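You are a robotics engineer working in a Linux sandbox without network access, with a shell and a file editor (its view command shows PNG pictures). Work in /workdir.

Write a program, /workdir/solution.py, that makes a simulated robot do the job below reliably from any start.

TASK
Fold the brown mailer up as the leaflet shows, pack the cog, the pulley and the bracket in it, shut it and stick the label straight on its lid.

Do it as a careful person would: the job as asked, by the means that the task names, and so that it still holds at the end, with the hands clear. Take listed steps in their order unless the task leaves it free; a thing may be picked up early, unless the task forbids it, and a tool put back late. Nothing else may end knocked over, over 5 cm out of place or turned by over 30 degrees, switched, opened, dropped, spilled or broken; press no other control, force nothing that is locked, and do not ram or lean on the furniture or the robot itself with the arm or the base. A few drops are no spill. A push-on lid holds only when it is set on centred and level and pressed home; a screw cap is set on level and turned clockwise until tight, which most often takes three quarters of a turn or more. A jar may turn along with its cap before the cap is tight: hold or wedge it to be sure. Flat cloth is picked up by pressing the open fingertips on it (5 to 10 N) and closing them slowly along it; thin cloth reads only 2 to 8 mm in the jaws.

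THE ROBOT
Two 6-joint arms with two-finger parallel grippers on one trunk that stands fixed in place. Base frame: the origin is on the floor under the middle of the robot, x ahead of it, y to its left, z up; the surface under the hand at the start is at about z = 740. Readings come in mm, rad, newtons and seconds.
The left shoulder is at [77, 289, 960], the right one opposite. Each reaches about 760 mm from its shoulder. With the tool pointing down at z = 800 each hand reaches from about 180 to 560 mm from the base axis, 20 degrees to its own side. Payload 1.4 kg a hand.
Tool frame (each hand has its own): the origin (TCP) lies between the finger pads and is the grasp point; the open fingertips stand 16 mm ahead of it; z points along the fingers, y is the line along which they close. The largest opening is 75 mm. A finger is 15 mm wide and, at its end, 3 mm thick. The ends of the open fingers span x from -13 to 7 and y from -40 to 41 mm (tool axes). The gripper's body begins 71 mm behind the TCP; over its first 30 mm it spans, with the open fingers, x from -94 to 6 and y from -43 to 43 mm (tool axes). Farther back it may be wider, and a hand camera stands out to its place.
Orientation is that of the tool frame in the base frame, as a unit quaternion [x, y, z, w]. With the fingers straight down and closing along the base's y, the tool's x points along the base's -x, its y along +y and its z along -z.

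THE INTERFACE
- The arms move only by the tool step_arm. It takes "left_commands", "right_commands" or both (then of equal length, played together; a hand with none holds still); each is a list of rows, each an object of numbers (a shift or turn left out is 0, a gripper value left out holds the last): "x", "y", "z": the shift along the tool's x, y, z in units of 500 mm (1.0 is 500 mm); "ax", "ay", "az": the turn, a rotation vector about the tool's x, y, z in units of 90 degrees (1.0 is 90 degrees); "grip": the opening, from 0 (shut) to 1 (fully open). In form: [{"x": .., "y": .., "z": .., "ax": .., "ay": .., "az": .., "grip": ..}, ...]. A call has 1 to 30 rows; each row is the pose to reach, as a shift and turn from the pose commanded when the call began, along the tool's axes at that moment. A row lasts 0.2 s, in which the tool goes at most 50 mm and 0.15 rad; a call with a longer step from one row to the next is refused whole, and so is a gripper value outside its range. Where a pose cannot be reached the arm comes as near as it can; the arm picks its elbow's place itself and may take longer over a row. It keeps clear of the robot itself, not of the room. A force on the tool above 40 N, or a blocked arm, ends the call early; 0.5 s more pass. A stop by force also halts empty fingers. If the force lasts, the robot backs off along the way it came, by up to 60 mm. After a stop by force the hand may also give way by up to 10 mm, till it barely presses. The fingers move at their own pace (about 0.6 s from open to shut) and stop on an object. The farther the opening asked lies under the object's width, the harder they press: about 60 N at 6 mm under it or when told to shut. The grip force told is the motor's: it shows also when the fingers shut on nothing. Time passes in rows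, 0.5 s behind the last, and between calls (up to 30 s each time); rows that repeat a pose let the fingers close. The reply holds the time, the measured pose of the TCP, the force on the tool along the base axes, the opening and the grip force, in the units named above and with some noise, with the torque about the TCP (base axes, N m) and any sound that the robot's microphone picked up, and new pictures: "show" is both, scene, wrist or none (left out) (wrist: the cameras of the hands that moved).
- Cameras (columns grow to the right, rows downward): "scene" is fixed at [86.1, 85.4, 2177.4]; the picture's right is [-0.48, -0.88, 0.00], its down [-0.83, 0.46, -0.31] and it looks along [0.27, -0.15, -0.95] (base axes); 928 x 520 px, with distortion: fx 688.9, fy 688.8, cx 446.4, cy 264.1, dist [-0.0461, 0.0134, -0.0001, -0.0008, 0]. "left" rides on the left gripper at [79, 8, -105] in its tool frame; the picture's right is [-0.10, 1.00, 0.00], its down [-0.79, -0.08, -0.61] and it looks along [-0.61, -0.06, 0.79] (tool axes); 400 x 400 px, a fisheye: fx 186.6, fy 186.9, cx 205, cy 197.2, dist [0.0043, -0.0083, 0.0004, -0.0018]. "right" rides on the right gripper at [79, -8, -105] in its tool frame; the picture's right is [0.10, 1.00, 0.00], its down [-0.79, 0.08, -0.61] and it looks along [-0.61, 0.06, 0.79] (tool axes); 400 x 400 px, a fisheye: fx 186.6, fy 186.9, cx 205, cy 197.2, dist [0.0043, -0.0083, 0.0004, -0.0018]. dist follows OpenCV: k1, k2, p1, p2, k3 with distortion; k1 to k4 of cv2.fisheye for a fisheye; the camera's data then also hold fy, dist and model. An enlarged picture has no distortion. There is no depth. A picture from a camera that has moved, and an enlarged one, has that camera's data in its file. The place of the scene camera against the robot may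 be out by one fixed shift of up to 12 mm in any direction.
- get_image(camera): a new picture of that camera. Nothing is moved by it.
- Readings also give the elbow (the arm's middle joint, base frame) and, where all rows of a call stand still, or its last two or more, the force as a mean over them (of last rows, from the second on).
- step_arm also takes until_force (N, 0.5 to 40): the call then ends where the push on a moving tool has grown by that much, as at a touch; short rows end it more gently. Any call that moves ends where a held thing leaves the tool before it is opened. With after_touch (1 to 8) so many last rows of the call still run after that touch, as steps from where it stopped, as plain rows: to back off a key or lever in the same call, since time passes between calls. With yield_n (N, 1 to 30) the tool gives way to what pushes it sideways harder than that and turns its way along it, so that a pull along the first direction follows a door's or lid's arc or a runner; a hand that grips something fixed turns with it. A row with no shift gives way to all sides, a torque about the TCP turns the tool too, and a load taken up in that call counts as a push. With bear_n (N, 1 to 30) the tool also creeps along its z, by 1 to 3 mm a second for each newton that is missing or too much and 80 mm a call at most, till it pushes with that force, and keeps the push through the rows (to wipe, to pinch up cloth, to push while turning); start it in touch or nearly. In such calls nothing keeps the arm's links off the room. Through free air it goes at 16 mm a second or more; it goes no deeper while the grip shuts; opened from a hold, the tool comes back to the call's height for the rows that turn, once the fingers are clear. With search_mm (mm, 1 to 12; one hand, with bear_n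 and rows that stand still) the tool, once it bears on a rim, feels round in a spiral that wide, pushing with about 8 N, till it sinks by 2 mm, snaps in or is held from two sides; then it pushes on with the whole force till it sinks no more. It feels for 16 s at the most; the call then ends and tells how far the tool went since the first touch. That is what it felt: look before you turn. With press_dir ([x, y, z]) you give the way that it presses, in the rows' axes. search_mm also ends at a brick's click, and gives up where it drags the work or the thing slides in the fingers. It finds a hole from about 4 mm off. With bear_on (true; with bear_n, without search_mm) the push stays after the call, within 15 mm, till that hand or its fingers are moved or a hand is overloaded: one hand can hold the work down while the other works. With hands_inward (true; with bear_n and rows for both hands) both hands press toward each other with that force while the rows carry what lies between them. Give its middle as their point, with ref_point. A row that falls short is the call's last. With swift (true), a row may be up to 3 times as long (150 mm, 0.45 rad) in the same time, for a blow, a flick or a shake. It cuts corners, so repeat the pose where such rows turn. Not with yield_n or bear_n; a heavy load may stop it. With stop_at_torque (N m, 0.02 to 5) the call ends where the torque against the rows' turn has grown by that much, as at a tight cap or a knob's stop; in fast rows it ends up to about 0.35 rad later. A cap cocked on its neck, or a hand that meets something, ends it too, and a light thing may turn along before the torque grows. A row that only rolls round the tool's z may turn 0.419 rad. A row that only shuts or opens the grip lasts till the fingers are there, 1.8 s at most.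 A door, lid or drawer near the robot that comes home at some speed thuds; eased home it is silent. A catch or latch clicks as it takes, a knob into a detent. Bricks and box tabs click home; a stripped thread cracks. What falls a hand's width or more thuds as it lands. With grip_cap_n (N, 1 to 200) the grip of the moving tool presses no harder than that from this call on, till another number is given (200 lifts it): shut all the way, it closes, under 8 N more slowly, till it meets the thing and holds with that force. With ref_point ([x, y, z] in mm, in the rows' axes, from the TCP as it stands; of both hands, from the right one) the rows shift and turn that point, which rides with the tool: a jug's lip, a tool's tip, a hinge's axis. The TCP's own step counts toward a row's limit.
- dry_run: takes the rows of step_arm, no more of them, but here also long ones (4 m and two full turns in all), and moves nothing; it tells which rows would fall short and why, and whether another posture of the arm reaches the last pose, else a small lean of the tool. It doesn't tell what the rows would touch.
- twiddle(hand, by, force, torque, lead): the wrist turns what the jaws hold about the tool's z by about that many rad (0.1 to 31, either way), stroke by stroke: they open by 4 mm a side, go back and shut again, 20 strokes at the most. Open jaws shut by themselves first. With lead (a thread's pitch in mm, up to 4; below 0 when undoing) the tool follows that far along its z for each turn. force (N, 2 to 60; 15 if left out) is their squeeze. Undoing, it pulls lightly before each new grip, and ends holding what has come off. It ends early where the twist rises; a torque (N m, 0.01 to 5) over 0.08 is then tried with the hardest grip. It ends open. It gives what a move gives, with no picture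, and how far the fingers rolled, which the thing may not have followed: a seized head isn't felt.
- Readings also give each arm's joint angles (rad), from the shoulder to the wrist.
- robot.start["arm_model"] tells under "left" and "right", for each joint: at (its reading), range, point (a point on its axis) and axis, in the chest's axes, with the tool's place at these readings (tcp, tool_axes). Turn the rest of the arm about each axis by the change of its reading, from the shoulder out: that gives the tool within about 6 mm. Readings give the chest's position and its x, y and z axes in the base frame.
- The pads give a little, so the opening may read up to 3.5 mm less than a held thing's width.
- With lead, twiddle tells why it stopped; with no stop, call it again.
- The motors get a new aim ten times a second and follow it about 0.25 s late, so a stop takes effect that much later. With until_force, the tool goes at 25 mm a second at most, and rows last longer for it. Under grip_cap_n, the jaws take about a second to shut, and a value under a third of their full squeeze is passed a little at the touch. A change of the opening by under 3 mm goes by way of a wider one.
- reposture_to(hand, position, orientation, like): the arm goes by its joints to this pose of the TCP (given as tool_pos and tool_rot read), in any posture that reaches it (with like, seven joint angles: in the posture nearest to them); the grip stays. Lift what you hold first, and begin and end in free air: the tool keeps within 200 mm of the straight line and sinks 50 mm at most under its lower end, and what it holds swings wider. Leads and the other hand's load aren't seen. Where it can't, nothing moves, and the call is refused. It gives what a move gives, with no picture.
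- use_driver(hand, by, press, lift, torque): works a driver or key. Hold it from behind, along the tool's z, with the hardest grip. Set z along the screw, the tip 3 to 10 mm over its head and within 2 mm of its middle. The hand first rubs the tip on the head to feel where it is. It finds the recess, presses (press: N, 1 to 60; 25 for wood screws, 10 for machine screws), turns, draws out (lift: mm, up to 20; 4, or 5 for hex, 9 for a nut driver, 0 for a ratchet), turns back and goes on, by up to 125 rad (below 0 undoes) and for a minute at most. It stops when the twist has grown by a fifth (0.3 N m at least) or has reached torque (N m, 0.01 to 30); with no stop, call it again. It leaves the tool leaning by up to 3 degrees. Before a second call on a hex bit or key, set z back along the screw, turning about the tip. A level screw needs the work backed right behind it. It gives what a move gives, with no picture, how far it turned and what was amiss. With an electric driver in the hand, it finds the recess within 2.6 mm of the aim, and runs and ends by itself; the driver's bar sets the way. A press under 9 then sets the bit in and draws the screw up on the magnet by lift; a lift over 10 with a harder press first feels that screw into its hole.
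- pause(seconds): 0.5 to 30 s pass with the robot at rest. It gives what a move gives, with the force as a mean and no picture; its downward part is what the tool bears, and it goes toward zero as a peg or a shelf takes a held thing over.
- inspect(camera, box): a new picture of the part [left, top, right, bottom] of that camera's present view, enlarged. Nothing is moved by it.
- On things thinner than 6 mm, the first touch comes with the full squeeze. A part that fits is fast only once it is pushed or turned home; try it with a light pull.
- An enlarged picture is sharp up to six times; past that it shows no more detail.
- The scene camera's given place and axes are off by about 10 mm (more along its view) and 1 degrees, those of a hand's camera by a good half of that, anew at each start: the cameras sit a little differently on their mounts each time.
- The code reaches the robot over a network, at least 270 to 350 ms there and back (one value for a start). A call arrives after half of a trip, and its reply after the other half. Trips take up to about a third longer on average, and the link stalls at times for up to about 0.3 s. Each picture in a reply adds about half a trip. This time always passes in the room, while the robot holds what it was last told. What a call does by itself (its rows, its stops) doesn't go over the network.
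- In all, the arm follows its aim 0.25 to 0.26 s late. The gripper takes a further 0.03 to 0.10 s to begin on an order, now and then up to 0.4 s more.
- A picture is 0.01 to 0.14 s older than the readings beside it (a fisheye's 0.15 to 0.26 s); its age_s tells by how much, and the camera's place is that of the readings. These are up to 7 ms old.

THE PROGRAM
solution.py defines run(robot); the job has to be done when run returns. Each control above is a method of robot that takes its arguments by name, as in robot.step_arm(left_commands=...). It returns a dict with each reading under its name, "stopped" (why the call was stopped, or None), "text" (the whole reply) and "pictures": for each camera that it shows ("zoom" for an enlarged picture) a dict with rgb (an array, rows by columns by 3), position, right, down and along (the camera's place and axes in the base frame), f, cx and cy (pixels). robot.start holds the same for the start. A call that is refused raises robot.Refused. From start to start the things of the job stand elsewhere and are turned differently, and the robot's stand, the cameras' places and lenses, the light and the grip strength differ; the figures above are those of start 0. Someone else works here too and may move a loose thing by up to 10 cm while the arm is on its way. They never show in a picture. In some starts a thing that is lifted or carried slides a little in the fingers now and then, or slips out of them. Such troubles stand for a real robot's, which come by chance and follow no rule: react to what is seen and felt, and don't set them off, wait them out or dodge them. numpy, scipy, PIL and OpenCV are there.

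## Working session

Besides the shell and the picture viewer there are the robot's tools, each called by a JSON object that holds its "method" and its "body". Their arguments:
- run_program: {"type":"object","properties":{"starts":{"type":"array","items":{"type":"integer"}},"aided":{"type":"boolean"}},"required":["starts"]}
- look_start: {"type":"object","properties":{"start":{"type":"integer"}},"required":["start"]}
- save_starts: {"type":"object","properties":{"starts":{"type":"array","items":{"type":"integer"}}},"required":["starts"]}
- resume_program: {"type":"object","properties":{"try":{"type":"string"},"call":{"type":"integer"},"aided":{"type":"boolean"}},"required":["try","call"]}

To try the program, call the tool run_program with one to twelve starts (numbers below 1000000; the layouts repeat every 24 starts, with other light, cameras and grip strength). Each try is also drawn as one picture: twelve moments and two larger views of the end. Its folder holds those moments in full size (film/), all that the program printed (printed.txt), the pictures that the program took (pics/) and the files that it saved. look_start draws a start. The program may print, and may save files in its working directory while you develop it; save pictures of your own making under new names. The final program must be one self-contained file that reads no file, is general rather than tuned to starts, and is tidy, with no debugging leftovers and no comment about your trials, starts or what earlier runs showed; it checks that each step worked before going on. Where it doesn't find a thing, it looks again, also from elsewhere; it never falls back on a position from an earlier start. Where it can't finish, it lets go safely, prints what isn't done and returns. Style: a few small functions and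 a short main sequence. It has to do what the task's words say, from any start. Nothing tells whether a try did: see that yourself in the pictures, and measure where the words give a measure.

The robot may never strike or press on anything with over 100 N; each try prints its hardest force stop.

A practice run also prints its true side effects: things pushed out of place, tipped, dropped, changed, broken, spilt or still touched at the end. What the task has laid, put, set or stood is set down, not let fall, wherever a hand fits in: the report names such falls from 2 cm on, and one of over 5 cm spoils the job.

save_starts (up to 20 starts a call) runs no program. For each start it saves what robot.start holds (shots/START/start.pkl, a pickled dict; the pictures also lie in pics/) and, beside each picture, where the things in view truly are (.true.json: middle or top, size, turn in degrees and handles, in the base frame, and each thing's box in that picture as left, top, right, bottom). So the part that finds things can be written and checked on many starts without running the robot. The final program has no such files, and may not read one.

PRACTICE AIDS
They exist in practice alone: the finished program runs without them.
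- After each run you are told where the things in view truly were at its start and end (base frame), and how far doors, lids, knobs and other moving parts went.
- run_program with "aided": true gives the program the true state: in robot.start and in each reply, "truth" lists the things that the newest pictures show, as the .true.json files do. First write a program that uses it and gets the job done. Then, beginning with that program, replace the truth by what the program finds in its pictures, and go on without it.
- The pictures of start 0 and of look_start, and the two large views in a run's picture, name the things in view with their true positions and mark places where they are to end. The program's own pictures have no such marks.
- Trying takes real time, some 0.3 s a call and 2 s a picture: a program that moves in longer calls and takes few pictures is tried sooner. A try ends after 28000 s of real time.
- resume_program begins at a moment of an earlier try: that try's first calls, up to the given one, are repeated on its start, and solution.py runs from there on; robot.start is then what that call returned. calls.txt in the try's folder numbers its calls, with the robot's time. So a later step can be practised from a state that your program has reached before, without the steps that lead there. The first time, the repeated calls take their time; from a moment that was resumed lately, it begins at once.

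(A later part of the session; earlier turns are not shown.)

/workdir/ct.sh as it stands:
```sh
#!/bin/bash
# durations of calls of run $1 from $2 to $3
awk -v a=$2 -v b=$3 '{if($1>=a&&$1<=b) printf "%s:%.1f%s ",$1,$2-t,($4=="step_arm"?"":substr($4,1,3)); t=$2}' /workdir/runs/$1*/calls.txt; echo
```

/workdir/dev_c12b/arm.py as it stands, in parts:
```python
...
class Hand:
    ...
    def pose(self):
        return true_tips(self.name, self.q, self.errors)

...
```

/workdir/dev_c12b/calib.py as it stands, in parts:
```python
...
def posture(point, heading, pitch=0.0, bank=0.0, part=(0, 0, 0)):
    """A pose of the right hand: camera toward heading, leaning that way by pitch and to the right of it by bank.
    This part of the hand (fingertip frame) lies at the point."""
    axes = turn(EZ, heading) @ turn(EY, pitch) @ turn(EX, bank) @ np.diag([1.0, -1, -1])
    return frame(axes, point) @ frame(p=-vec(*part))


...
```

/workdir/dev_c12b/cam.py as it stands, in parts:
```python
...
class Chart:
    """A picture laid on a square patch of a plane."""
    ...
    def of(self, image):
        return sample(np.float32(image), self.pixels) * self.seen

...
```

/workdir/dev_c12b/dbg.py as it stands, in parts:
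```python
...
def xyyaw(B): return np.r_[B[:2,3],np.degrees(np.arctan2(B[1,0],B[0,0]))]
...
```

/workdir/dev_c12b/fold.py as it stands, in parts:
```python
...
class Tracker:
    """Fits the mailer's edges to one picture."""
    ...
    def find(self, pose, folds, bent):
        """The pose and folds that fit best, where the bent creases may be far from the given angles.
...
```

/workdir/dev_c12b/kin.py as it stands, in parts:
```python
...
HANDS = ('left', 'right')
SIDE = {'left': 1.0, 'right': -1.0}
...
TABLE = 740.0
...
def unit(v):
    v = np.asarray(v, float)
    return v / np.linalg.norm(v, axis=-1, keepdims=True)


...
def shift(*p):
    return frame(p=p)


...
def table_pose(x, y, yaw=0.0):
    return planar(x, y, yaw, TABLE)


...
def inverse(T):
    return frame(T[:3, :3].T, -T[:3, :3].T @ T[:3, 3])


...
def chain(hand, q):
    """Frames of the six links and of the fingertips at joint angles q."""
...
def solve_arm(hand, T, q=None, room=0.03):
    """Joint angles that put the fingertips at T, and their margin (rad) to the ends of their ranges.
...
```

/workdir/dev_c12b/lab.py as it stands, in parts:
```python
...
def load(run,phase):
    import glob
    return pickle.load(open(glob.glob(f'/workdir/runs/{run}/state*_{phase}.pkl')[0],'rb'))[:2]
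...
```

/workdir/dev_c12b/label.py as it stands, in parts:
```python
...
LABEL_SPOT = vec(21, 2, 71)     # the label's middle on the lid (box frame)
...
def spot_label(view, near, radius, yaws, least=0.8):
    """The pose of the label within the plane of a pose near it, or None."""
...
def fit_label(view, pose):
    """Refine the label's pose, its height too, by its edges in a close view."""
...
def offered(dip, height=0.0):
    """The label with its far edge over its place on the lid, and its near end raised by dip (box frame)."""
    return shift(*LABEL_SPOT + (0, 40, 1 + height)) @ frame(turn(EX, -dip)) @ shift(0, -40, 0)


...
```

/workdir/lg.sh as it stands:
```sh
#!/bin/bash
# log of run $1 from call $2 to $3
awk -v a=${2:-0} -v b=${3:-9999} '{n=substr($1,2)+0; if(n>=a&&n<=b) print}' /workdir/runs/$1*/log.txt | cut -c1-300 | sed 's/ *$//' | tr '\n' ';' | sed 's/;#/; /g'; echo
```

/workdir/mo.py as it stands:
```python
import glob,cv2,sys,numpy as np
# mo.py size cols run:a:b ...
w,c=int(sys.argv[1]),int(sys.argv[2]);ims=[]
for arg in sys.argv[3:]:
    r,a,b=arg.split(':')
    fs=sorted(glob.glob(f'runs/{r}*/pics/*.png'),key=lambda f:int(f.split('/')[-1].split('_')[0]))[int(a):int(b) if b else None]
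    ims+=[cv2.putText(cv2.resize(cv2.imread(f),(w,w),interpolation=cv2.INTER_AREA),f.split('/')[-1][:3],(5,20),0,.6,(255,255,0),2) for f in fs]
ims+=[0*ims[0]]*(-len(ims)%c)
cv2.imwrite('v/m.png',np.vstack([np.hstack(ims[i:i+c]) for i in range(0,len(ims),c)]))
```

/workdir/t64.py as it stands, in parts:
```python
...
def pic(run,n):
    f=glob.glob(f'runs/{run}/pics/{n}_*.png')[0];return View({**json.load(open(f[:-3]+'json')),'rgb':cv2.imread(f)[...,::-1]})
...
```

{"method": "save_starts", "body": {"starts": [2000,2001,2002,2003,2004,2005,2006,2007,2008,2009,2010,2011,2012,2013,2014,2015,2016,2017,2018,2019]}}

```text
shots/2000: start.pkl, pics/000_scene.true.json, pics/000_right.true.json, pics/000_left.true.json
shots/2001: start.pkl, pics/000_scene.true.json, pics/000_right.true.json, pics/000_left.true.json
shots/2002: start.pkl, pics/000_scene.true.json, pics/000_right.true.json, pics/000_left.true.json
shots/2003: start.pkl, pics/000_scene.true.json, pics/000_right.true.json, pics/000_left.true.json
shots/2004: start.pkl, pics/000_scene.true.json, pics/000_right.true.json, pics/000_left.true.json
shots/2005: start.pkl, pics/000_scene.true.json, pics/000_right.true.json, pics/000_left.true.json
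shots/2006: start.pkl, pics/000_scene.true.json, pics/000_right.true.json, pics/000_left.true.json
shots/2007: start.pkl, pics/000_scene.true.json, pics/000_right.true.json, pics/000_left.true.json
shots/2008: start.pkl, pics/000_scene.true.json, pics/000_right.true.json, pics/000_left.true.json
shots/2009: start.pkl, pics/000_scene.true.json, pics/000_right.true.json, pics/000_left.true.json
shots/2010: start.pkl, pics/000_scene.true.json, pics/000_right.true.json, pics/000_left.true.json
shots/2011: start.pkl, pics/000_scene.true.json, pics/000_right.true.json, pics/000_left.true.json
shots/2012: start.pkl, pics/000_scene.true.json, pics/000_right.true.json, pics/000_left.true.json
shots/2013: start.pkl, pics/000_scene.true.json, pics/000_right.true.json, pics/000_left.true.json
shots/2014: start.pkl, pics/000_scene.true.json, pics/000_right.true.json, pics/000_left.true.json
shots/2015: start.pkl, pics/000_scene.true.json, pics/000_right.true.json, pics/000_left.true.json
shots/2016: start.pkl, pics/000_scene.true.json, pics/000_right.true.json, pics/000_left.true.json
shots/2017: start.pkl, pics/000_scene.true.json, pics/000_right.true.json, pics/000_left.true.json
shots/2018: start.pkl, pics/000_scene.true.json, pics/000_right.true.json, pics/000_left.true.json
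shots/2019: start.pkl, pics/000_scene.true.json, pics/000_right.true.json, pics/000_left.true.json
```

```bash
cd /workdir; cat > t70.py <<'E'
import glob,json,re,numpy as np
P={}
for f in glob.glob('runs/*/pics/000_scene.json')+glob.glob('shots/*/pics/000_scene.json'):
    n=int(re.findall(r'(\d+)/pics',f)[0]);j=json.load(open(f));P[n]=(j['position'],j['f'],j['along'])
if __name__=='__main__':
  print(len(P))
  for n in sorted(P,key=lambda n:-P[n][2][2])[:9]: print(n,np.round(P[n][0]),round(P[n][1]),np.round(P[n][2],2),[r[5:8] for r in glob.glob(f'runs/*_start{n}')])
E
python t70.py; sed -n 1,62p dev/calib.py; sed -n 104,122p dev/calib.py; sed -n 136,190p dev/cam.py; cat dev/table.py
```

```text
113
2008 [ 402. -721. 1370.] 655 [ 0.15  0.79 -0.6 ] []
87 [ 134. -622. 1432.] 689 [ 0.39  0.64 -0.66] ['107']
21 [ 312. -912. 1761.] 689 [ 0.17  0.7  -0.69] []
33 [ 457.  710. 1654.] 484 [ 0.03 -0.61 -0.79] ['090', '091', '089']
1001 [ 313.  407. 1778.] 590 [ 0.22 -0.41 -0.89] ['101']
19 [ 314.  453. 1808.] 513 [ 0.17 -0.4  -0.9 ] []
83 [ 156.  266. 1806.] 512 [ 0.31 -0.31 -0.9 ] ['098', '099', '100', '097']
82 [ 141.  372. 2165.] 689 [ 0.28 -0.32 -0.9 ] ['098', '097']
11 [ 152.  220. 1793.] 516 [ 0.32 -0.27 -0.91] []
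from arm import *

# ---------------------------------------------------------------- calibration
FINGER_ENDS = np.array([(5.5, -38.7, -0.4), (5.5, 38.7, -0.4)])


def finger_ends(view, tips):
    """Pixels of the ends of the two open fingers."""
    grey = cv2.GaussianBlur(view.rgb[..., 0], (0, 0), 0.7)
    found = []
    for end in FINGER_ENDS:
        at, root = view.project(apply(tips, [end, end + vec(0, np.sign(end[1]) * 6, -45)]))
        size = np.linalg.norm(at - root)
        rows, columns = np.indices(grey.shape)
        pixels = np.stack([columns, rows], -1)
        near = np.linalg.norm(pixels - at, axis=-1) < size
        dark, light = np.percentile(grey[near], (3, 60))
        _, parts, stats, _ = cv2.connectedComponentsWithStats(np.uint8(near & (grey < (dark + light) / 2)))
        finger = pixels[parts == 1 + stats[1:, cv2.CC_STAT_AREA].argmax()]
        way = (at - root) / size
        reach = finger @ way
        last = finger[reach > reach.max() - size / 12].mean(0)
        found.append(last + way * (reach.max() + 0.4 - last @ way))
    return np.array(found)


def fit_arms(sights, blank):
    """Fit the arms' errors to what their cameras saw: (motor angles, the view posed against the blank, the pixels of
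    the fingertips) for each picture. Gives the blank's pose as the arms have it."""
    size = ERROR_SPREAD.size
    loads = {hand: [gravity_torques(hand.name, q) for q, _, _ in seen] for hand, seen in sights.items()}
    fingers = {hand: np.median([pixels for _, _, pixels in seen], 0) for hand, seen in sights.items()}
    known = {}

    def tips_for(hand, errors):
        key = (hand.name, errors[:4].tobytes())
        if key not in known:
            known[key] = [true_tips(hand.name, q, errors, load) for (q, _, _), load in zip(sights[hand], loads[hand])]
        return known[key]

    def unpack(x):
        return blank @ planar(*x[:3]) @ inverse(blank), x[3:].reshape(-1, *ERROR_SPREAD.shape) * ERROR_SPREAD

    def residuals(x):
        moved, all_errors = unpack(x)
        out = [x[3:]]
        for hand, errors in zip(sights, all_errors):
            unmount = inverse(hand.mount @ nudge(errors[4]))
            for tips, (_, view, _) in zip(tips_for(hand, errors), sights[hand]):
                gap = inverse(tips) @ moved @ view.pose @ unmount
                out += [gap[:3, 3] / 0.7, rotvec(gap[:3, :3]) / 0.003]
            out.append((view.project(apply(view.pose @ unmount, FINGER_ENDS)) - fingers[hand]).ravel() / 0.3)
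        return np.concatenate(out)

    fit = least_squares(residuals, np.zeros(3 + len(sights) * size), loss='soft_l1', f_scale=2, max_nfev=15)
    fit_arms.res = fit.fun[2 * size:]  #D
    moved, all_errors = unpack(fit.x)
    for hand, errors in zip(sights, all_errors):
        hand.errors = errors
    return moved @ blank


            rig.jump(hand, place @ for_hand(hand, pose))
            view = rig.hand_view(hand)
            fingers = finger_ends(view, hand.pose)
            if place_camera(view, blank) > 110 and distance(view.pose, hand.camera) < 80:
                sights[hand].append((hand.q, view, fingers))
        park(rig, hand)
        require(len(sights[hand]) > 0.6 * count, f'the {hand.name} camera does not see the blank')
    after = rig.scene_view(surroundings(blank, {}))
    place_camera(after, blank)
    require(distance(before.pose @ inverse(after.pose) @ blank, blank) < 3, 'the blank moved while it was looked at')
    found = fit_arms(sights, blank)
    view = rig.scene_view(surroundings(found, {}))
    given = view.pose
    place_camera(view, found)
    rig.scene_error = view.pose @ inverse(given) @ rig.scene_error
    note('calibrated', [len(s) for s in sights.values()], fit_arms.res.std(), np.abs(fit_arms.res).max())  #D
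    return found


def outline_in(view, card, pose, folds, reach):
    """The mailer's outline against the table: for each point its panel, its place on the flat blank, the pixel where
    it shows within reach of where it should, and the direction across the edge there."""
    frames = [pose @ T for T in panel_frames(folds).values()]
    rims = [(i, points + z * EZ, outward) for i, (points, outward) in enumerate(RIMS.values()) for z in (0, CARD)]
    shown = [across(view, apply(frames[i], points), np.cross(EZ, outward) @ frames[i][:3, :3].T)
             for i, points, outward in rims]
    polygons = [at for at, _ in shown] if view.fisheye else [view.project(apply(pose, face)) for face in faces_of(folds)]
    mask = np.float32(paint(polygons, card.shape))
    panels = np.concatenate([np.full(len(points), i) for i, points, _ in rims] * 2)
    points, at = np.vstack([points for _, points, _ in rims] * 2), np.vstack([at for at, _ in shown] * 2)
    normals = np.vstack([sign * n for sign in (1, -1) for _, n in shown])
    beyond = sample(mask, at[:, None] + normals[:, None] * np.linspace(1.7, reach + 4, 8)[None, :, None])
    offset, clear = step_along(card, at, normals, reach, max(3, reach // 2))
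    found = at + normals * offset[:, None]
    if reach <= 4:
        offset, change = sharpest(view, found, normals, 1.5)
        found = found + normals * (offset * (change > 0))[:, None]
    good = (beyond.max(1) < 0.5) & (clear > 1.15) & view.holds(found, 6)
    return panels[good], points[good], found[good], normals[good]


def outline_errors(view, outline, pose, folds):
    panels, points, found, normals = outline
    frames = np.array(list(panel_frames(folds).values()))[panels]
    points = np.einsum('nij,nj->ni', frames[:, :3, :3], points) + frames[:, :3, 3]
    return np.sum((view.project(apply(pose, points)) - found) * normals, 1)


def fit_outline(view, card, state, x, reaches):
    """Adjust x, which counts in standard deviations, till the mailer's state(x), its pose and folds, fits the picture.
    Also tells how many points of its outline then agree."""
    for reach in reaches:
        outline = outline_in(view, card, *state(x), reach)
        if not len(outline[0]):
            return x, 0
        def errors(x):
            e = outline_errors(view, outline, *state(x)) / (reach / 6)
            return np.r_[np.sign(e) * np.sqrt(np.log1p(e * e)), x]
        x = least_squares(errors, x, max_nfev=6).x
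    return x, np.sum(np.abs(outline_errors(view, outline, *state(x))) < reach / 2.5)


def place_camera(view, blank):
    """Move the view's camera till the flat blank at this pose fits the picture. Tells how many points agree."""
    def state(x):
        return view.pose @ nudge(x * vec(12, 12, 12, .08, .08, .08)) @ inverse(view.pose) @ rough, {}
    card, chart = card_map(view, blank), Chart(view, blank, 380, 5)
    rough = chart.match(chart.of(card), faces_of({}), blank, range(-9, 10, 3))[0]
    x, agree = fit_outline(view, card, state, np.zeros(6), (24, 16, 12, 8, 6, 4, 3, 3))
    view.pose = blank @ inverse(state(x)[0]) @ view.pose
    return agree
from parts import *

# ---------------------------------------------------------------- the place to work
BLANK_MIDDLE, BLANK_RADIUS = vec(0, 45, 0), 252
# What the hands and the mailer sweep at the height of the things on the table (box frame).
FLAT_ROOM = both_halves([(250, -200), (296, -25), (296, 100), (240, 150), (150, 200), (77, 282)])
UPRIGHT_ROOM = both_halves([(265, -200), (310, -125), (318, 45), (330, 75), (326, 125), (245, 150), (150, 200)])
FEEDER = both_halves([(30, -40), (60, -16), (60, 102)])     # with the label that juts out from it, in the label's frame
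LOW_ROOM = both_halves([(262, -50), (285, 50), (285, 130), (180, 270)])


def distances(mask):
    """From each cell to the edge of a mask, below 0 inside it."""
    outside, inside = (cv2.distanceTransform(np.uint8(cells), cv2.DIST_L2, 5) for cells in (mask == 0, mask > 0))
    return outside - inside


class Table:
    """The table as the scene camera shows it, and the places chosen on it for the flat blank and for the box."""

    def __init__(self, view, blank, places, label):
        self.chart = chart = Chart(view, table_pose(500, 0), 640, 4)
        card, light = chart.of(card_map(view, blank)), chart.of(view.rgb[..., 0])
        x, y = chart.points[..., 0], chart.points[..., 1]
        wood = (card < 0) & (light > 0.68 * np.median(light[card < 0]))
        wood = cv2.morphologyEx(np.uint8(wood), cv2.MORPH_OPEN, np.ones((3, 3)))
        self.front = x[0, wood.sum(0) > 0.35 * wood.sum(0).max()].min()
        self.left = y[wood.sum(1) > 0.3 * wood.sum(1).max(), 0].max()
        loose = chart.cover(faces_of({}), blank) + sum(chart.cover([raised(circle(34), 8)], pose) for pose in places)
        busy = (card == 0) & chart.seen & (x > self.front + 30) & (y < self.left - 12) & (distances(loose) > 2)
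        busy = cv2.morphologyEx(np.uint8(busy), cv2.MORPH_OPEN, np.ones((4, 4)))
        busy = cv2.morphologyEx(busy, cv2.MORPH_CLOSE, np.ones((9, 9)))
        self.room = chart.cell * distances(busy + chart.cover([raised(FEEDER, TABLE - label[2, 3])], label))
        self.flat = self.station(375, 100, rim(FLAT_ROOM, 10)[0])
        self.upright = self.station(405, 75, rim(UPRIGHT_ROOM, 10)[0])
        way = apply(self.flat, BLANK_MIDDLE) - apply(blank, BLANK_MIDDLE)
        swept = sum(chart.cover(faces_of({}), shift(*t * way) @ blank) for t in np.linspace(0, 1, 9))
        swept += chart.cover([raised(circle(BLANK_RADIUS + 12, BLANK_MIDDLE[:2])), raised(LOW_ROOM)], self.flat)
        self.aside = chart.cell * distances(swept + chart.cover([raised(LOW_ROOM)], self.upright))

    def at(self, values, points):
        return sample(values, self.chart.cells(points).reshape(1, -1, 2)).min()

    def station(self, best_x, inset, outline):
        """The place nearest to best_x that is at least inset from the table's edge and has room for the outline."""
        def cost(pose):
            lack = max(0, 14 - self.at(self.room, apply(pose, raised(outline)))) + max(0, self.front + inset - pose[0, 3])
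            return abs(pose[0, 3] - best_x) + 0.3 * abs(pose[1, 3] - 25) + 4 * lack
        return min((table_pose(x, y, -90) for x in range(best_x - 15, 445, 5) for y in range(0, 126, 5)), key=cost)

    def is_aside(self, pose, margin):
        p = pose[:3, 3]
        return min(self.at(self.aside, p), self.at(self.room, p) - 15, p[0] - self.front, self.left - p[1]) > margin


def slide(box, target, force=9.0):
    """Press both hands on the flat blank, either side of its middle, and slide it toward a pose."""
    rig, start, end = box.rig, box.pose @ shift(*BLANK_MIDDLE), target @ shift(*BLANK_MIDDLE)
    def spot(hand):
        spots = [hand.side * radius * blend(start, end, 0.5)[1, :3] for radius in (110, 100, 120, 130, 90, 80)]
        return next((p for p in spots if panel_at(circle(14, (BLANK_MIDDLE + p)[:2])).min() >= 0), spots[-1])
    def step(hand, t, height=2.0, press=force):
        at, ahead = (apply(blend(start, end, u), spot(hand) + height * EZ) for u in (t, t + 0.01))
        axes = aim((0.25, -0.3 * hand.side, -1), (-1, hand.side, 0))
        return Step(frame(axes, at), 0.0, press * (0.55 * unit(ahead - at) - EZ))
    for hand in rig.hands:
        if hand.goal[2, 3] > TABLE + 150:
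            rig.jump(hand, step(hand, 0, 120).pose)
    rig.move_both({hand: [step(hand, 0, 30, 0)] for hand in rig.hands})
    rig.move_both({hand: [step(hand, 0, press=0), Step(push=-force * EZ)] for hand in rig.hands}, speed=50)
    rig.move_both({hand: [step(hand, t) for t in np.linspace(0, 1, 7)] for hand in rig.hands}, speed=60)
    rig.move_both({hand: [Step(push=-force * EZ), Step(push=FREE), step(hand, 1, 30, 0)] for hand in rig.hands}, speed=80)
    box.pose = target


def bring_blank(box, station):
    """Slide the flat blank to its station and turn it there till its lid points away from the robot."""
    middle = apply(station, BLANK_MIDDLE)
    for _ in range(14):
        box.look()
        off, yaw = np.linalg.norm(apply(box.pose, BLANK_MIDDLE) - middle), wrap(yaw_of(box.pose) - yaw_of(station))
        if off < 8 and abs(yaw) < 4:
            return
        slide(box, about(middle, EZ, yaw if off > 22 else yaw - np.clip(yaw, -62, 62)) @ station)
    raise Failed('the blank does not slide to its place')
```

```bash
cd /workdir; ./lg.sh 101_start1006 500; grep -h "in hand\|on lid" runs/101*/log.txt | cut -d' ' -f2- | tr '\n' ';'; ./ct.sh 107_start94 484 520; python mo.py 330 4 107_start94:-7:
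```

```text
#500 is_shut* LT=91 lid=92 tuck=87  !front+7; 504 == shut_lid; 505 stick_label  ERR (-1.3 -8.5 -0.1); 507 label way 35 15 -90 0.65; 512 close look ((1.5 -1.5 1) 1 1) 0.99; 517 in hand ((2.4 -0) -1) 0.9; 518 lay_label  ERR (-1 -7.3 -0) !front+6 !back-5; 531 stick_label  ERR (-0.7 -8.8 0) !front+7; 548 stick_label LI=89 ERR (-0.7 -8.4 0.1) !front+7 !back-6; 549 on lid ((0.8 -0.8) -0) 0.94; 550 == stick_label;
in hand ((0 4) 0) 0.95;on lid ((2.4 -3.2) -0.5) 0.94;in hand ((-2.4 3.2) -1) 0.92;on lid ((-7.2 -0.8) -0.5) 0.95;in hand ((-0.8 1.6) 0) 0.93;on lid ((0.8 -6.4) -0) 0.94;in hand ((-1.6 6.4) -0) 0.95;on lid ((-4 -3.2) -0.5) 0.95;in hand ((6.4 -1.6) -0) 0.86;on lid ((-0.8 -0.8) -0.5) 0.97;in hand ((-0 1.6) -0.5) 0.93;on lid ((0.8 -2.4) 0.5) 0.94;in hand ((2.4 -0) -1) 0.9;on lid ((0.8 -0.8) -0) 0.94;in hand ((-1.6 0) 1) 0.86;on lid ((0.8 -2.4) 0.5) 0.97;in hand ((-2.4 -1.6) 0) 0.92;on lid ((0 -2.4) 0) 1;in hand ((-1.6 -0.8) -0.5) 0.92;on lid ((0.8 -1.6) 0.5) 0.95;in hand ((-1.6 -0.8) 0.5) 0.92;on lid ((-1.6 -2.4) -0.5) 0.95;484:3.5 485:0.3ins 486:1.8pau 487:0.3ins 488:2.2 489:1.6rep 490:1.4 491:2.1rep 492:0.3ins 493:1.0get 494:0.5ins 495:2.3 496:1.7rep 497:1.2 498:1.3pau 499:0.3ins 500:5.3 501:3.6 502:3.9 503:1.3pau 504:0.3ins 505:0.6ins 506:2.4 507:1.6rep 508:1.9 509:1.8 510:1.0 511:1.8 512:3.6 513:2.4 514:1.4 515:2.2rep 516:0.3ins 517:3.4 518:2.6 519:2.6 520:2.7 
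```

View /workdir/v/m.png

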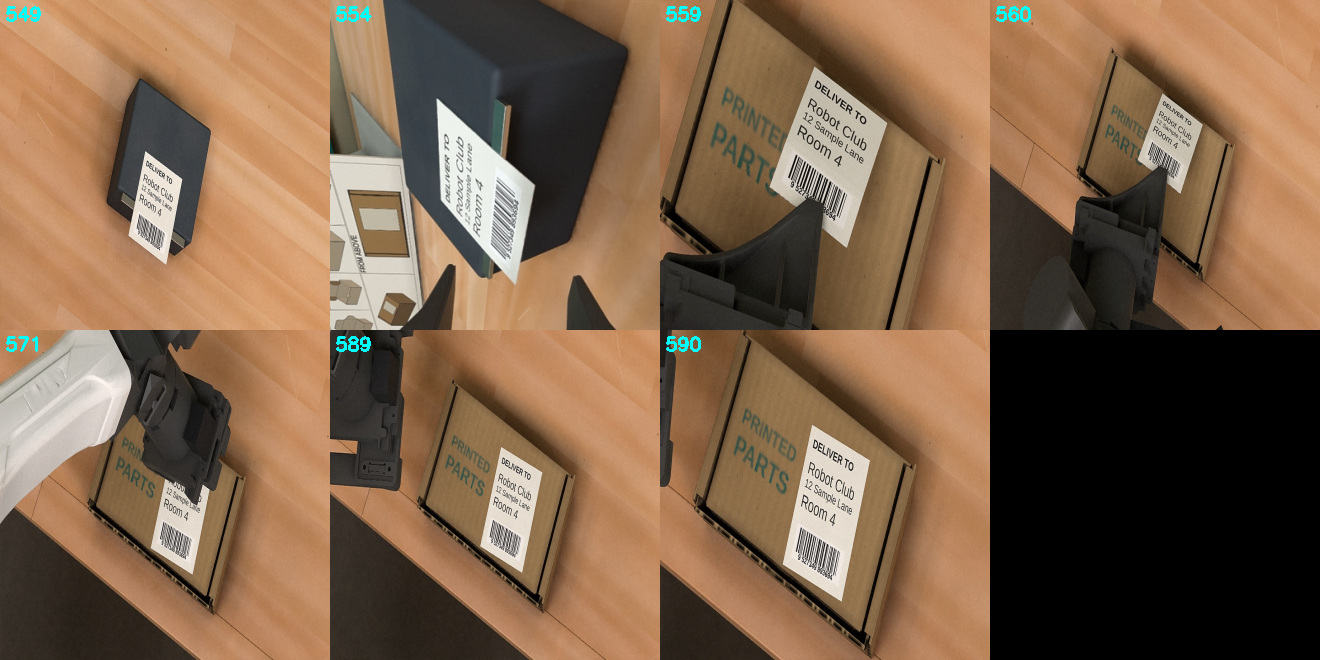

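```bash
cd /workdir; cat > t71.py <<'E'
from t64 import *
box,_=load('101_start1006','shut_lid');folds=dict(box.folds);folds.update(front=88,back=91);pose=table_pose(381,130,-90)
v=pic('107_start94',589);pose,folds,sh=Tracker(v).find(pose,folds,{});print(xyyaw(pose),sh,folds['front'],folds['back'])
v=pic('107_start94',590);pl=pose@shift(*LABEL_SPOT);l=spot_label(v,pl,90,range(-30,31,4),.6);l=fit_label(v,l);print(xyyaw(inverse(pl)@l))
ch=Chart(v,pose@shift(0,0,71),110,.33);a=np.uint8(ch.of(v.rgb[...,0])[::-1])
v=pic('107_start94',560);p,f,sh=Tracker(v).find(pose,folds,{});print(xyyaw(p),sh,f['front'],f['back'])
v=pic('107_start94',559);e=pose@offered(34,20);l=spot_label(v,e,90,range(-30,31,4),.5);print(xyyaw(inverse(e)@l),xyyaw(inverse(e)@fit_label(v,l)),v.pose[:3,3])
ch=Chart(v,e,110,.33);b=np.uint8(ch.of(v.rgb[...,0])[::-1])
cv2.imwrite('v/m.png',np.hstack([a,b])[130:540])
E
python t71.py
```

```text
[361.05 120.25 -91.82] 0.83991683991684 86.86199768821469 92.57219473847589
[-0.1  -4.58  5.24]
[363.64 120.75 -91.67] 0.8005018820577164 85.36748052718742 94.07599497791679
[-1.6  6.4 -3.5] [-6.28 26.81  0.41] [ 217.5  -40.4 1800.8]
```

View /workdir/v/m.png

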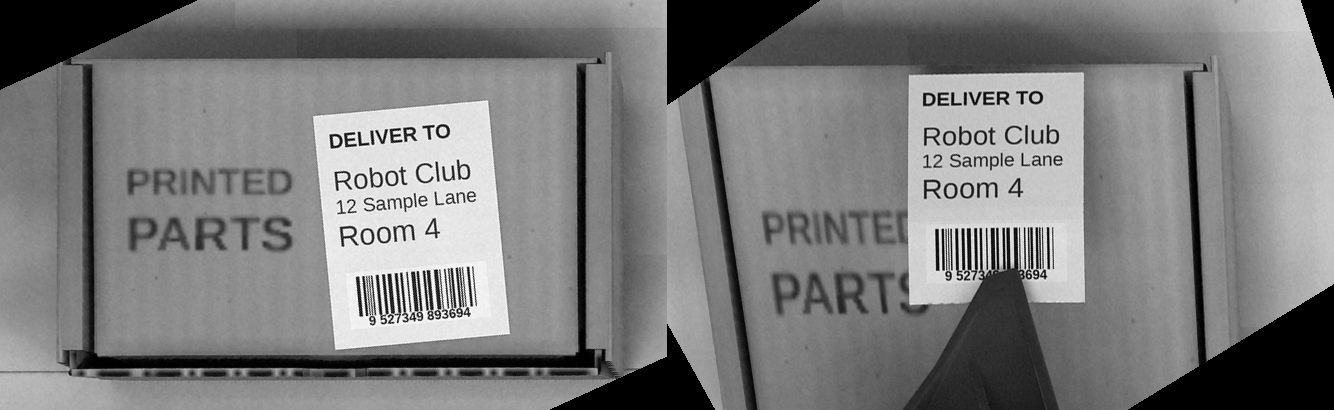

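```bash
cd /workdir; cat > t72.py <<'E'
from t64 import *
from t70 import P
ims=[cv2.resize(cv2.imread(f'shots/{n}/pics/000_scene.png'),(464,260),interpolation=cv2.INTER_AREA) for n in (2008,21)]+[cv2.resize(cv2.imread(f),(464,260),interpolation=cv2.INTER_AREA) for f in ('runs/097_start79/pics/000_scene.png','runs/091_start33/pics/000_scene.png')]
cv2.imwrite('v/m.png',np.vstack([np.hstack(ims[:2]),np.hstack(ims[2:])]))
spots=np.array([(x,y,TABLE) for x in range(220,681,40) for y in range(-480,521,40)],float)
def hidden(name,az,r,eye):
    s=SIDE[name];T=posture((60+r*np.cos(np.radians(az)),s*(300+r*np.sin(np.radians(az))),TABLE+240),180)
    q,m=solve_arm(name,T);pts,_,tips=chain(name,q);pts=np.vstack([pts,tips[:3,3]])
    arm=np.linspace(pts[:-1],pts[1:],8).reshape(-1,3)
    d=np.linalg.norm(np.cross(unit(spots-eye)[:,None],arm-eye),axis=-1).min(1)
    return np.mean(d<55),m
print([[round(hidden(h,az,295,np.zeros(3))[1],2) for az in (20,40,62,85,105)] for h in HANDS])
for n in (2008,87,21,33,1001,19,83,82,11,0,17,1):
    print(n,np.round(P[n][0]),[[round(100*hidden(h,az,295,np.array(P[n][0]))[0]) for az in (20,40,62,85,105)] for h in HANDS])
E
python t72.py; grep -n "Q_LOW\s*=\|Q_HIGH\s*=" dev/kin.py
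```

```text
[[np.float64(0.12), np.float64(0.13), np.float64(0.14), np.float64(0.15), np.float64(0.15)], [np.float64(0.12), np.float64(0.13), np.float64(0.14), np.float64(0.15), np.float64(0.15)]]
2008 [ 402. -721. 1370.] [[0, 0, 0, 0, 0], [46, 26, 0, 0, 0]]
87 [ 134. -622. 1432.] [[0, 0, 0, 0, 0], [65, 77, 60, 6, 0]]
21 [ 312. -912. 1761.] [[0, 0, 0, 0, 0], [30, 21, 5, 0, 0]]
33 [ 457.  710. 1654.] [[17, 8, 0, 0, 0], [0, 0, 0, 0, 0]]
1001 [ 313.  407. 1778.] [[14, 6, 0, 0, 0], [0, 0, 0, 0, 0]]
19 [ 314.  453. 1808.] [[14, 8, 0, 0, 0], [0, 0, 0, 0, 0]]
83 [ 156.  266. 1806.] [[16, 4, 0, 0, 0], [0, 0, 0, 0, 0]]
82 [ 141.  372. 2165.] [[13, 9, 2, 0, 0], [0, 0, 0, 0, 0]]
11 [ 152.  220. 1793.] [[13, 3, 0, 0, 0], [0, 0, 0, 0, 0]]
0 [  86.   85. 2177.] [[10, 2, 0, 0, 0], [3, 0, 0, 0, 0]]
17 [ 340. -206. 1724.] [[1, 0, 0, 0, 0], [5, 0, 0, 0, 0]]
1 [ 195.  -71. 1731.] [[1, 0, 0, 0, 0], [2, 0, 0, 0, 0]]
103:Q_LOW = vec(-2.583, -1.536, 0.42, -1.536, 0.035, -2.059)
104:Q_HIGH = vec(3.019, 2.059, 3.054, 1.536, 3.107, 2.059)
```

View /workdir/v/m.png

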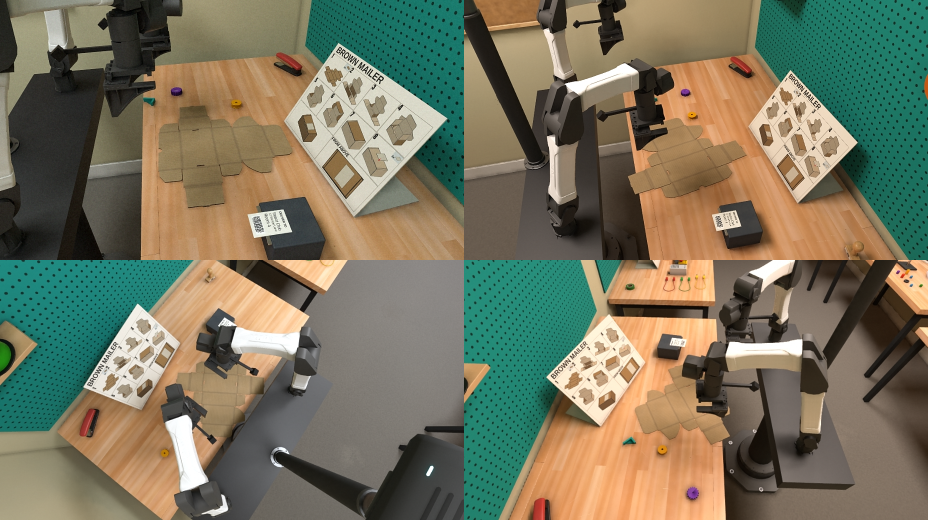

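```bash
cd /workdir; wc -l dev/*.py; cat dev/calib.py; cat t72.py
```

```text
   266 dev/arm.py
   100 dev/box.py
   120 dev/calib.py
   189 dev/cam.py
    61 dev/dbg.py
    48 dev/design.py
    38 dev/dry.py
   114 dev/exp.py
   179 dev/fold.py
   148 dev/kin.py
    79 dev/lab.py
   170 dev/label.py
   112 dev/main.py
   213 dev/parts.py
    53 dev/shape.py
   163 dev/shut.py
   325 dev/steps.py
   169 dev/steps_old1.py
    85 dev/table.py
  2632 total
from arm import *

# ---------------------------------------------------------------- calibration
FINGER_ENDS = np.array([(5.5, -38.7, -0.4), (5.5, 38.7, -0.4)])


def finger_ends(view, tips):
    """Pixels of the ends of the two open fingers."""
    grey = cv2.GaussianBlur(view.rgb[..., 0], (0, 0), 0.7)
    found = []
    for end in FINGER_ENDS:
        at, root = view.project(apply(tips, [end, end + vec(0, np.sign(end[1]) * 6, -45)]))
        size = np.linalg.norm(at - root)
        rows, columns = np.indices(grey.shape)
        pixels = np.stack([columns, rows], -1)
        near = np.linalg.norm(pixels - at, axis=-1) < size
        dark, light = np.percentile(grey[near], (3, 60))
        _, parts, stats, _ = cv2.connectedComponentsWithStats(np.uint8(near & (grey < (dark + light) / 2)))
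        finger = pixels[parts == 1 + stats[1:, cv2.CC_STAT_AREA].argmax()]
        way = (at - root) / size
        reach = finger @ way
        last = finger[reach > reach.max() - size / 12].mean(0)
        found.append(last + way * (reach.max() + 0.4 - last @ way))
    return np.array(found)


def fit_arms(sights, blank):
    """Fit the arms' errors to what their cameras saw: (motor angles, the view posed against the blank, the pixels of
    the fingertips) for each picture. Gives the blank's pose as the arms have it."""
    size = ERROR_SPREAD.size
    loads = {hand: [gravity_torques(hand.name, q) for q, _, _ in seen] for hand, seen in sights.items()}
    fingers = {hand: np.median([pixels for _, _, pixels in seen], 0) for hand, seen in sights.items()}
    known = {}

    def tips_for(hand, errors):
        key = (hand.name, errors[:4].tobytes())
        if key not in known:
            known[key] = [true_tips(hand.name, q, errors, load) for (q, _, _), load in zip(sights[hand], loads[hand])]
        return known[key]

    def unpack(x):
        return blank @ planar(*x[:3]) @ inverse(blank), x[3:].reshape(-1, *ERROR_SPREAD.shape) * ERROR_SPREAD

    def residuals(x):
        moved, all_errors = unpack(x)
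        out = [x[3:]]
        for hand, errors in zip(sights, all_errors):
            unmount = inverse(hand.mount @ nudge(errors[4]))
            for tips, (_, view, _) in zip(tips_for(hand, errors), sights[hand]):
                gap = inverse(tips) @ moved @ view.pose @ unmount
                out += [gap[:3, 3] / 0.7, rotvec(gap[:3, :3]) / 0.003]
            out.append((view.project(apply(view.pose @ unmount, FINGER_ENDS)) - fingers[hand]).ravel() / 0.3)
        return np.concatenate(out)

    fit = least_squares(residuals, np.zeros(3 + len(sights) * size), loss='soft_l1', f_scale=2, max_nfev=15)
    fit_arms.res = fit.fun[2 * size:]  #D
    moved, all_errors = unpack(fit.x)
    for hand, errors in zip(sights, all_errors):
        hand.errors = errors
    return moved @ blank


def posture(point, heading, pitch=0.0, bank=0.0, part=(0, 0, 0)):
    """A pose of the right hand: camera toward heading, leaning that way by pitch and to the right of it by bank.
    This part of the hand (fingertip frame) lies at the point."""
    axes = turn(EZ, heading) @ turn(EY, pitch) @ turn(EX, bank) @ np.diag([1.0, -1, -1])
    return frame(axes, point) @ frame(p=-vec(*part))


def pointing(point, azimuth, dip, roll, part=(0, 0, 0)):
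    """A pose of the right hand: fingers toward azimuth, dipping by dip, the camera rolled from below toward the left."""
    axes = turn(EZ, azimuth) @ turn(EY, dip) @ turn(EX, roll) @ aim(EX, -EZ)
    return frame(axes, point) @ frame(p=-vec(*part))


def for_hand(hand, pose):
    """A pose given for the right hand in the box frame, mirrored if it is the left hand that takes it."""
    return np.diag([-hand.side, 1, 1, 1]) @ pose @ np.diag([1, -hand.side, 1, 1])


def park(rig, hand):
    rig.jump(hand, posture((200, 560 * hand.side, TABLE + 240), 180))


VIEWPOINTS = [
    posture((170, 0, 110), -90), posture((150, -40, 100), -90, 42, -30), posture((50, -70, 100), -90, 38, 10),
    posture((-20, 0, 110), -82, 12, -43), posture((50, -40, 100), 0, 30, 10), pointing((110, 55, 110), 165, 50, 100),
    posture((55, 110, 80), 0, 35), pointing((120, 55, 90), 168, 36, -40), pointing((110, -40, 80), 175, 48, -25),
    posture((170, 20, 90), -90, -20, -40), posture((70, -50, 70), -75, 22, -22), posture((85, 0, 60), -90, 35),
]


def calibrate(rig, blank, count):
    """Look at the flat blank from several postures to learn where hands and cameras truly are. Gives its pose."""
    sights = {hand: [] for hand in rig.hands}
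    place = table_pose(*np.clip(blank[:2, 3], (380, -30), (430, 70)), -90)
    before = rig.scene_view(surroundings(blank, {}))
    place_camera(before, blank)
    for hand in rig.hands:
        rig.move(hand, Step(grip=OPEN))
        for pose in VIEWPOINTS:
            if len(sights[hand]) == count:
                break
            rig.jump(hand, place @ for_hand(hand, pose))
            view = rig.hand_view(hand)
            fingers = finger_ends(view, hand.pose)
            if place_camera(view, blank) > 110 and distance(view.pose, hand.camera) < 80:
                sights[hand].append((hand.q, view, fingers))
        park(rig, hand)
        require(len(sights[hand]) > 0.6 * count, f'the {hand.name} camera does not see the blank')
    after = rig.scene_view(surroundings(blank, {}))
    place_camera(after, blank)
    require(distance(before.pose @ inverse(after.pose) @ blank, blank) < 3, 'the blank moved while it was looked at')
    found = fit_arms(sights, blank)
    view = rig.scene_view(surroundings(found, {}))
    given = view.pose
    place_camera(view, found)
    rig.scene_error = view.pose @ inverse(given) @ rig.scene_error
    note('calibrated', [len(s) for s in sights.values()], fit_arms.res.std(), np.abs(fit_arms.res).max())  #D
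    return found
from t64 import *
from t70 import P
ims=[cv2.resize(cv2.imread(f'shots/{n}/pics/000_scene.png'),(464,260),interpolation=cv2.INTER_AREA) for n in (2008,21)]+[cv2.resize(cv2.imread(f),(464,260),interpolation=cv2.INTER_AREA) for f in ('runs/097_start79/pics/000_scene.png','runs/091_start33/pics/000_scene.png')]
cv2.imwrite('v/m.png',np.vstack([np.hstack(ims[:2]),np.hstack(ims[2:])]))
spots=np.array([(x,y,TABLE) for x in range(220,681,40) for y in range(-480,521,40)],float)
def hidden(name,az,r,eye):
    s=SIDE[name];T=posture((60+r*np.cos(np.radians(az)),s*(300+r*np.sin(np.radians(az))),TABLE+240),180)
    q,m=solve_arm(name,T);pts,_,tips=chain(name,q);pts=np.vstack([pts,tips[:3,3]])
    arm=np.linspace(pts[:-1],pts[1:],8).reshape(-1,3)
    d=np.linalg.norm(np.cross(unit(spots-eye)[:,None],arm-eye),axis=-1).min(1)
    return np.mean(d<55),m
print([[round(hidden(h,az,295,np.zeros(3))[1],2) for az in (20,40,62,85,105)] for h in HANDS])
for n in (2008,87,21,33,1001,19,83,82,11,0,17,1):
    print(n,np.round(P[n][0]),[[round(100*hidden(h,az,295,np.array(P[n][0]))[0]) for az in (20,40,62,85,105)] for h in HANDS])
```

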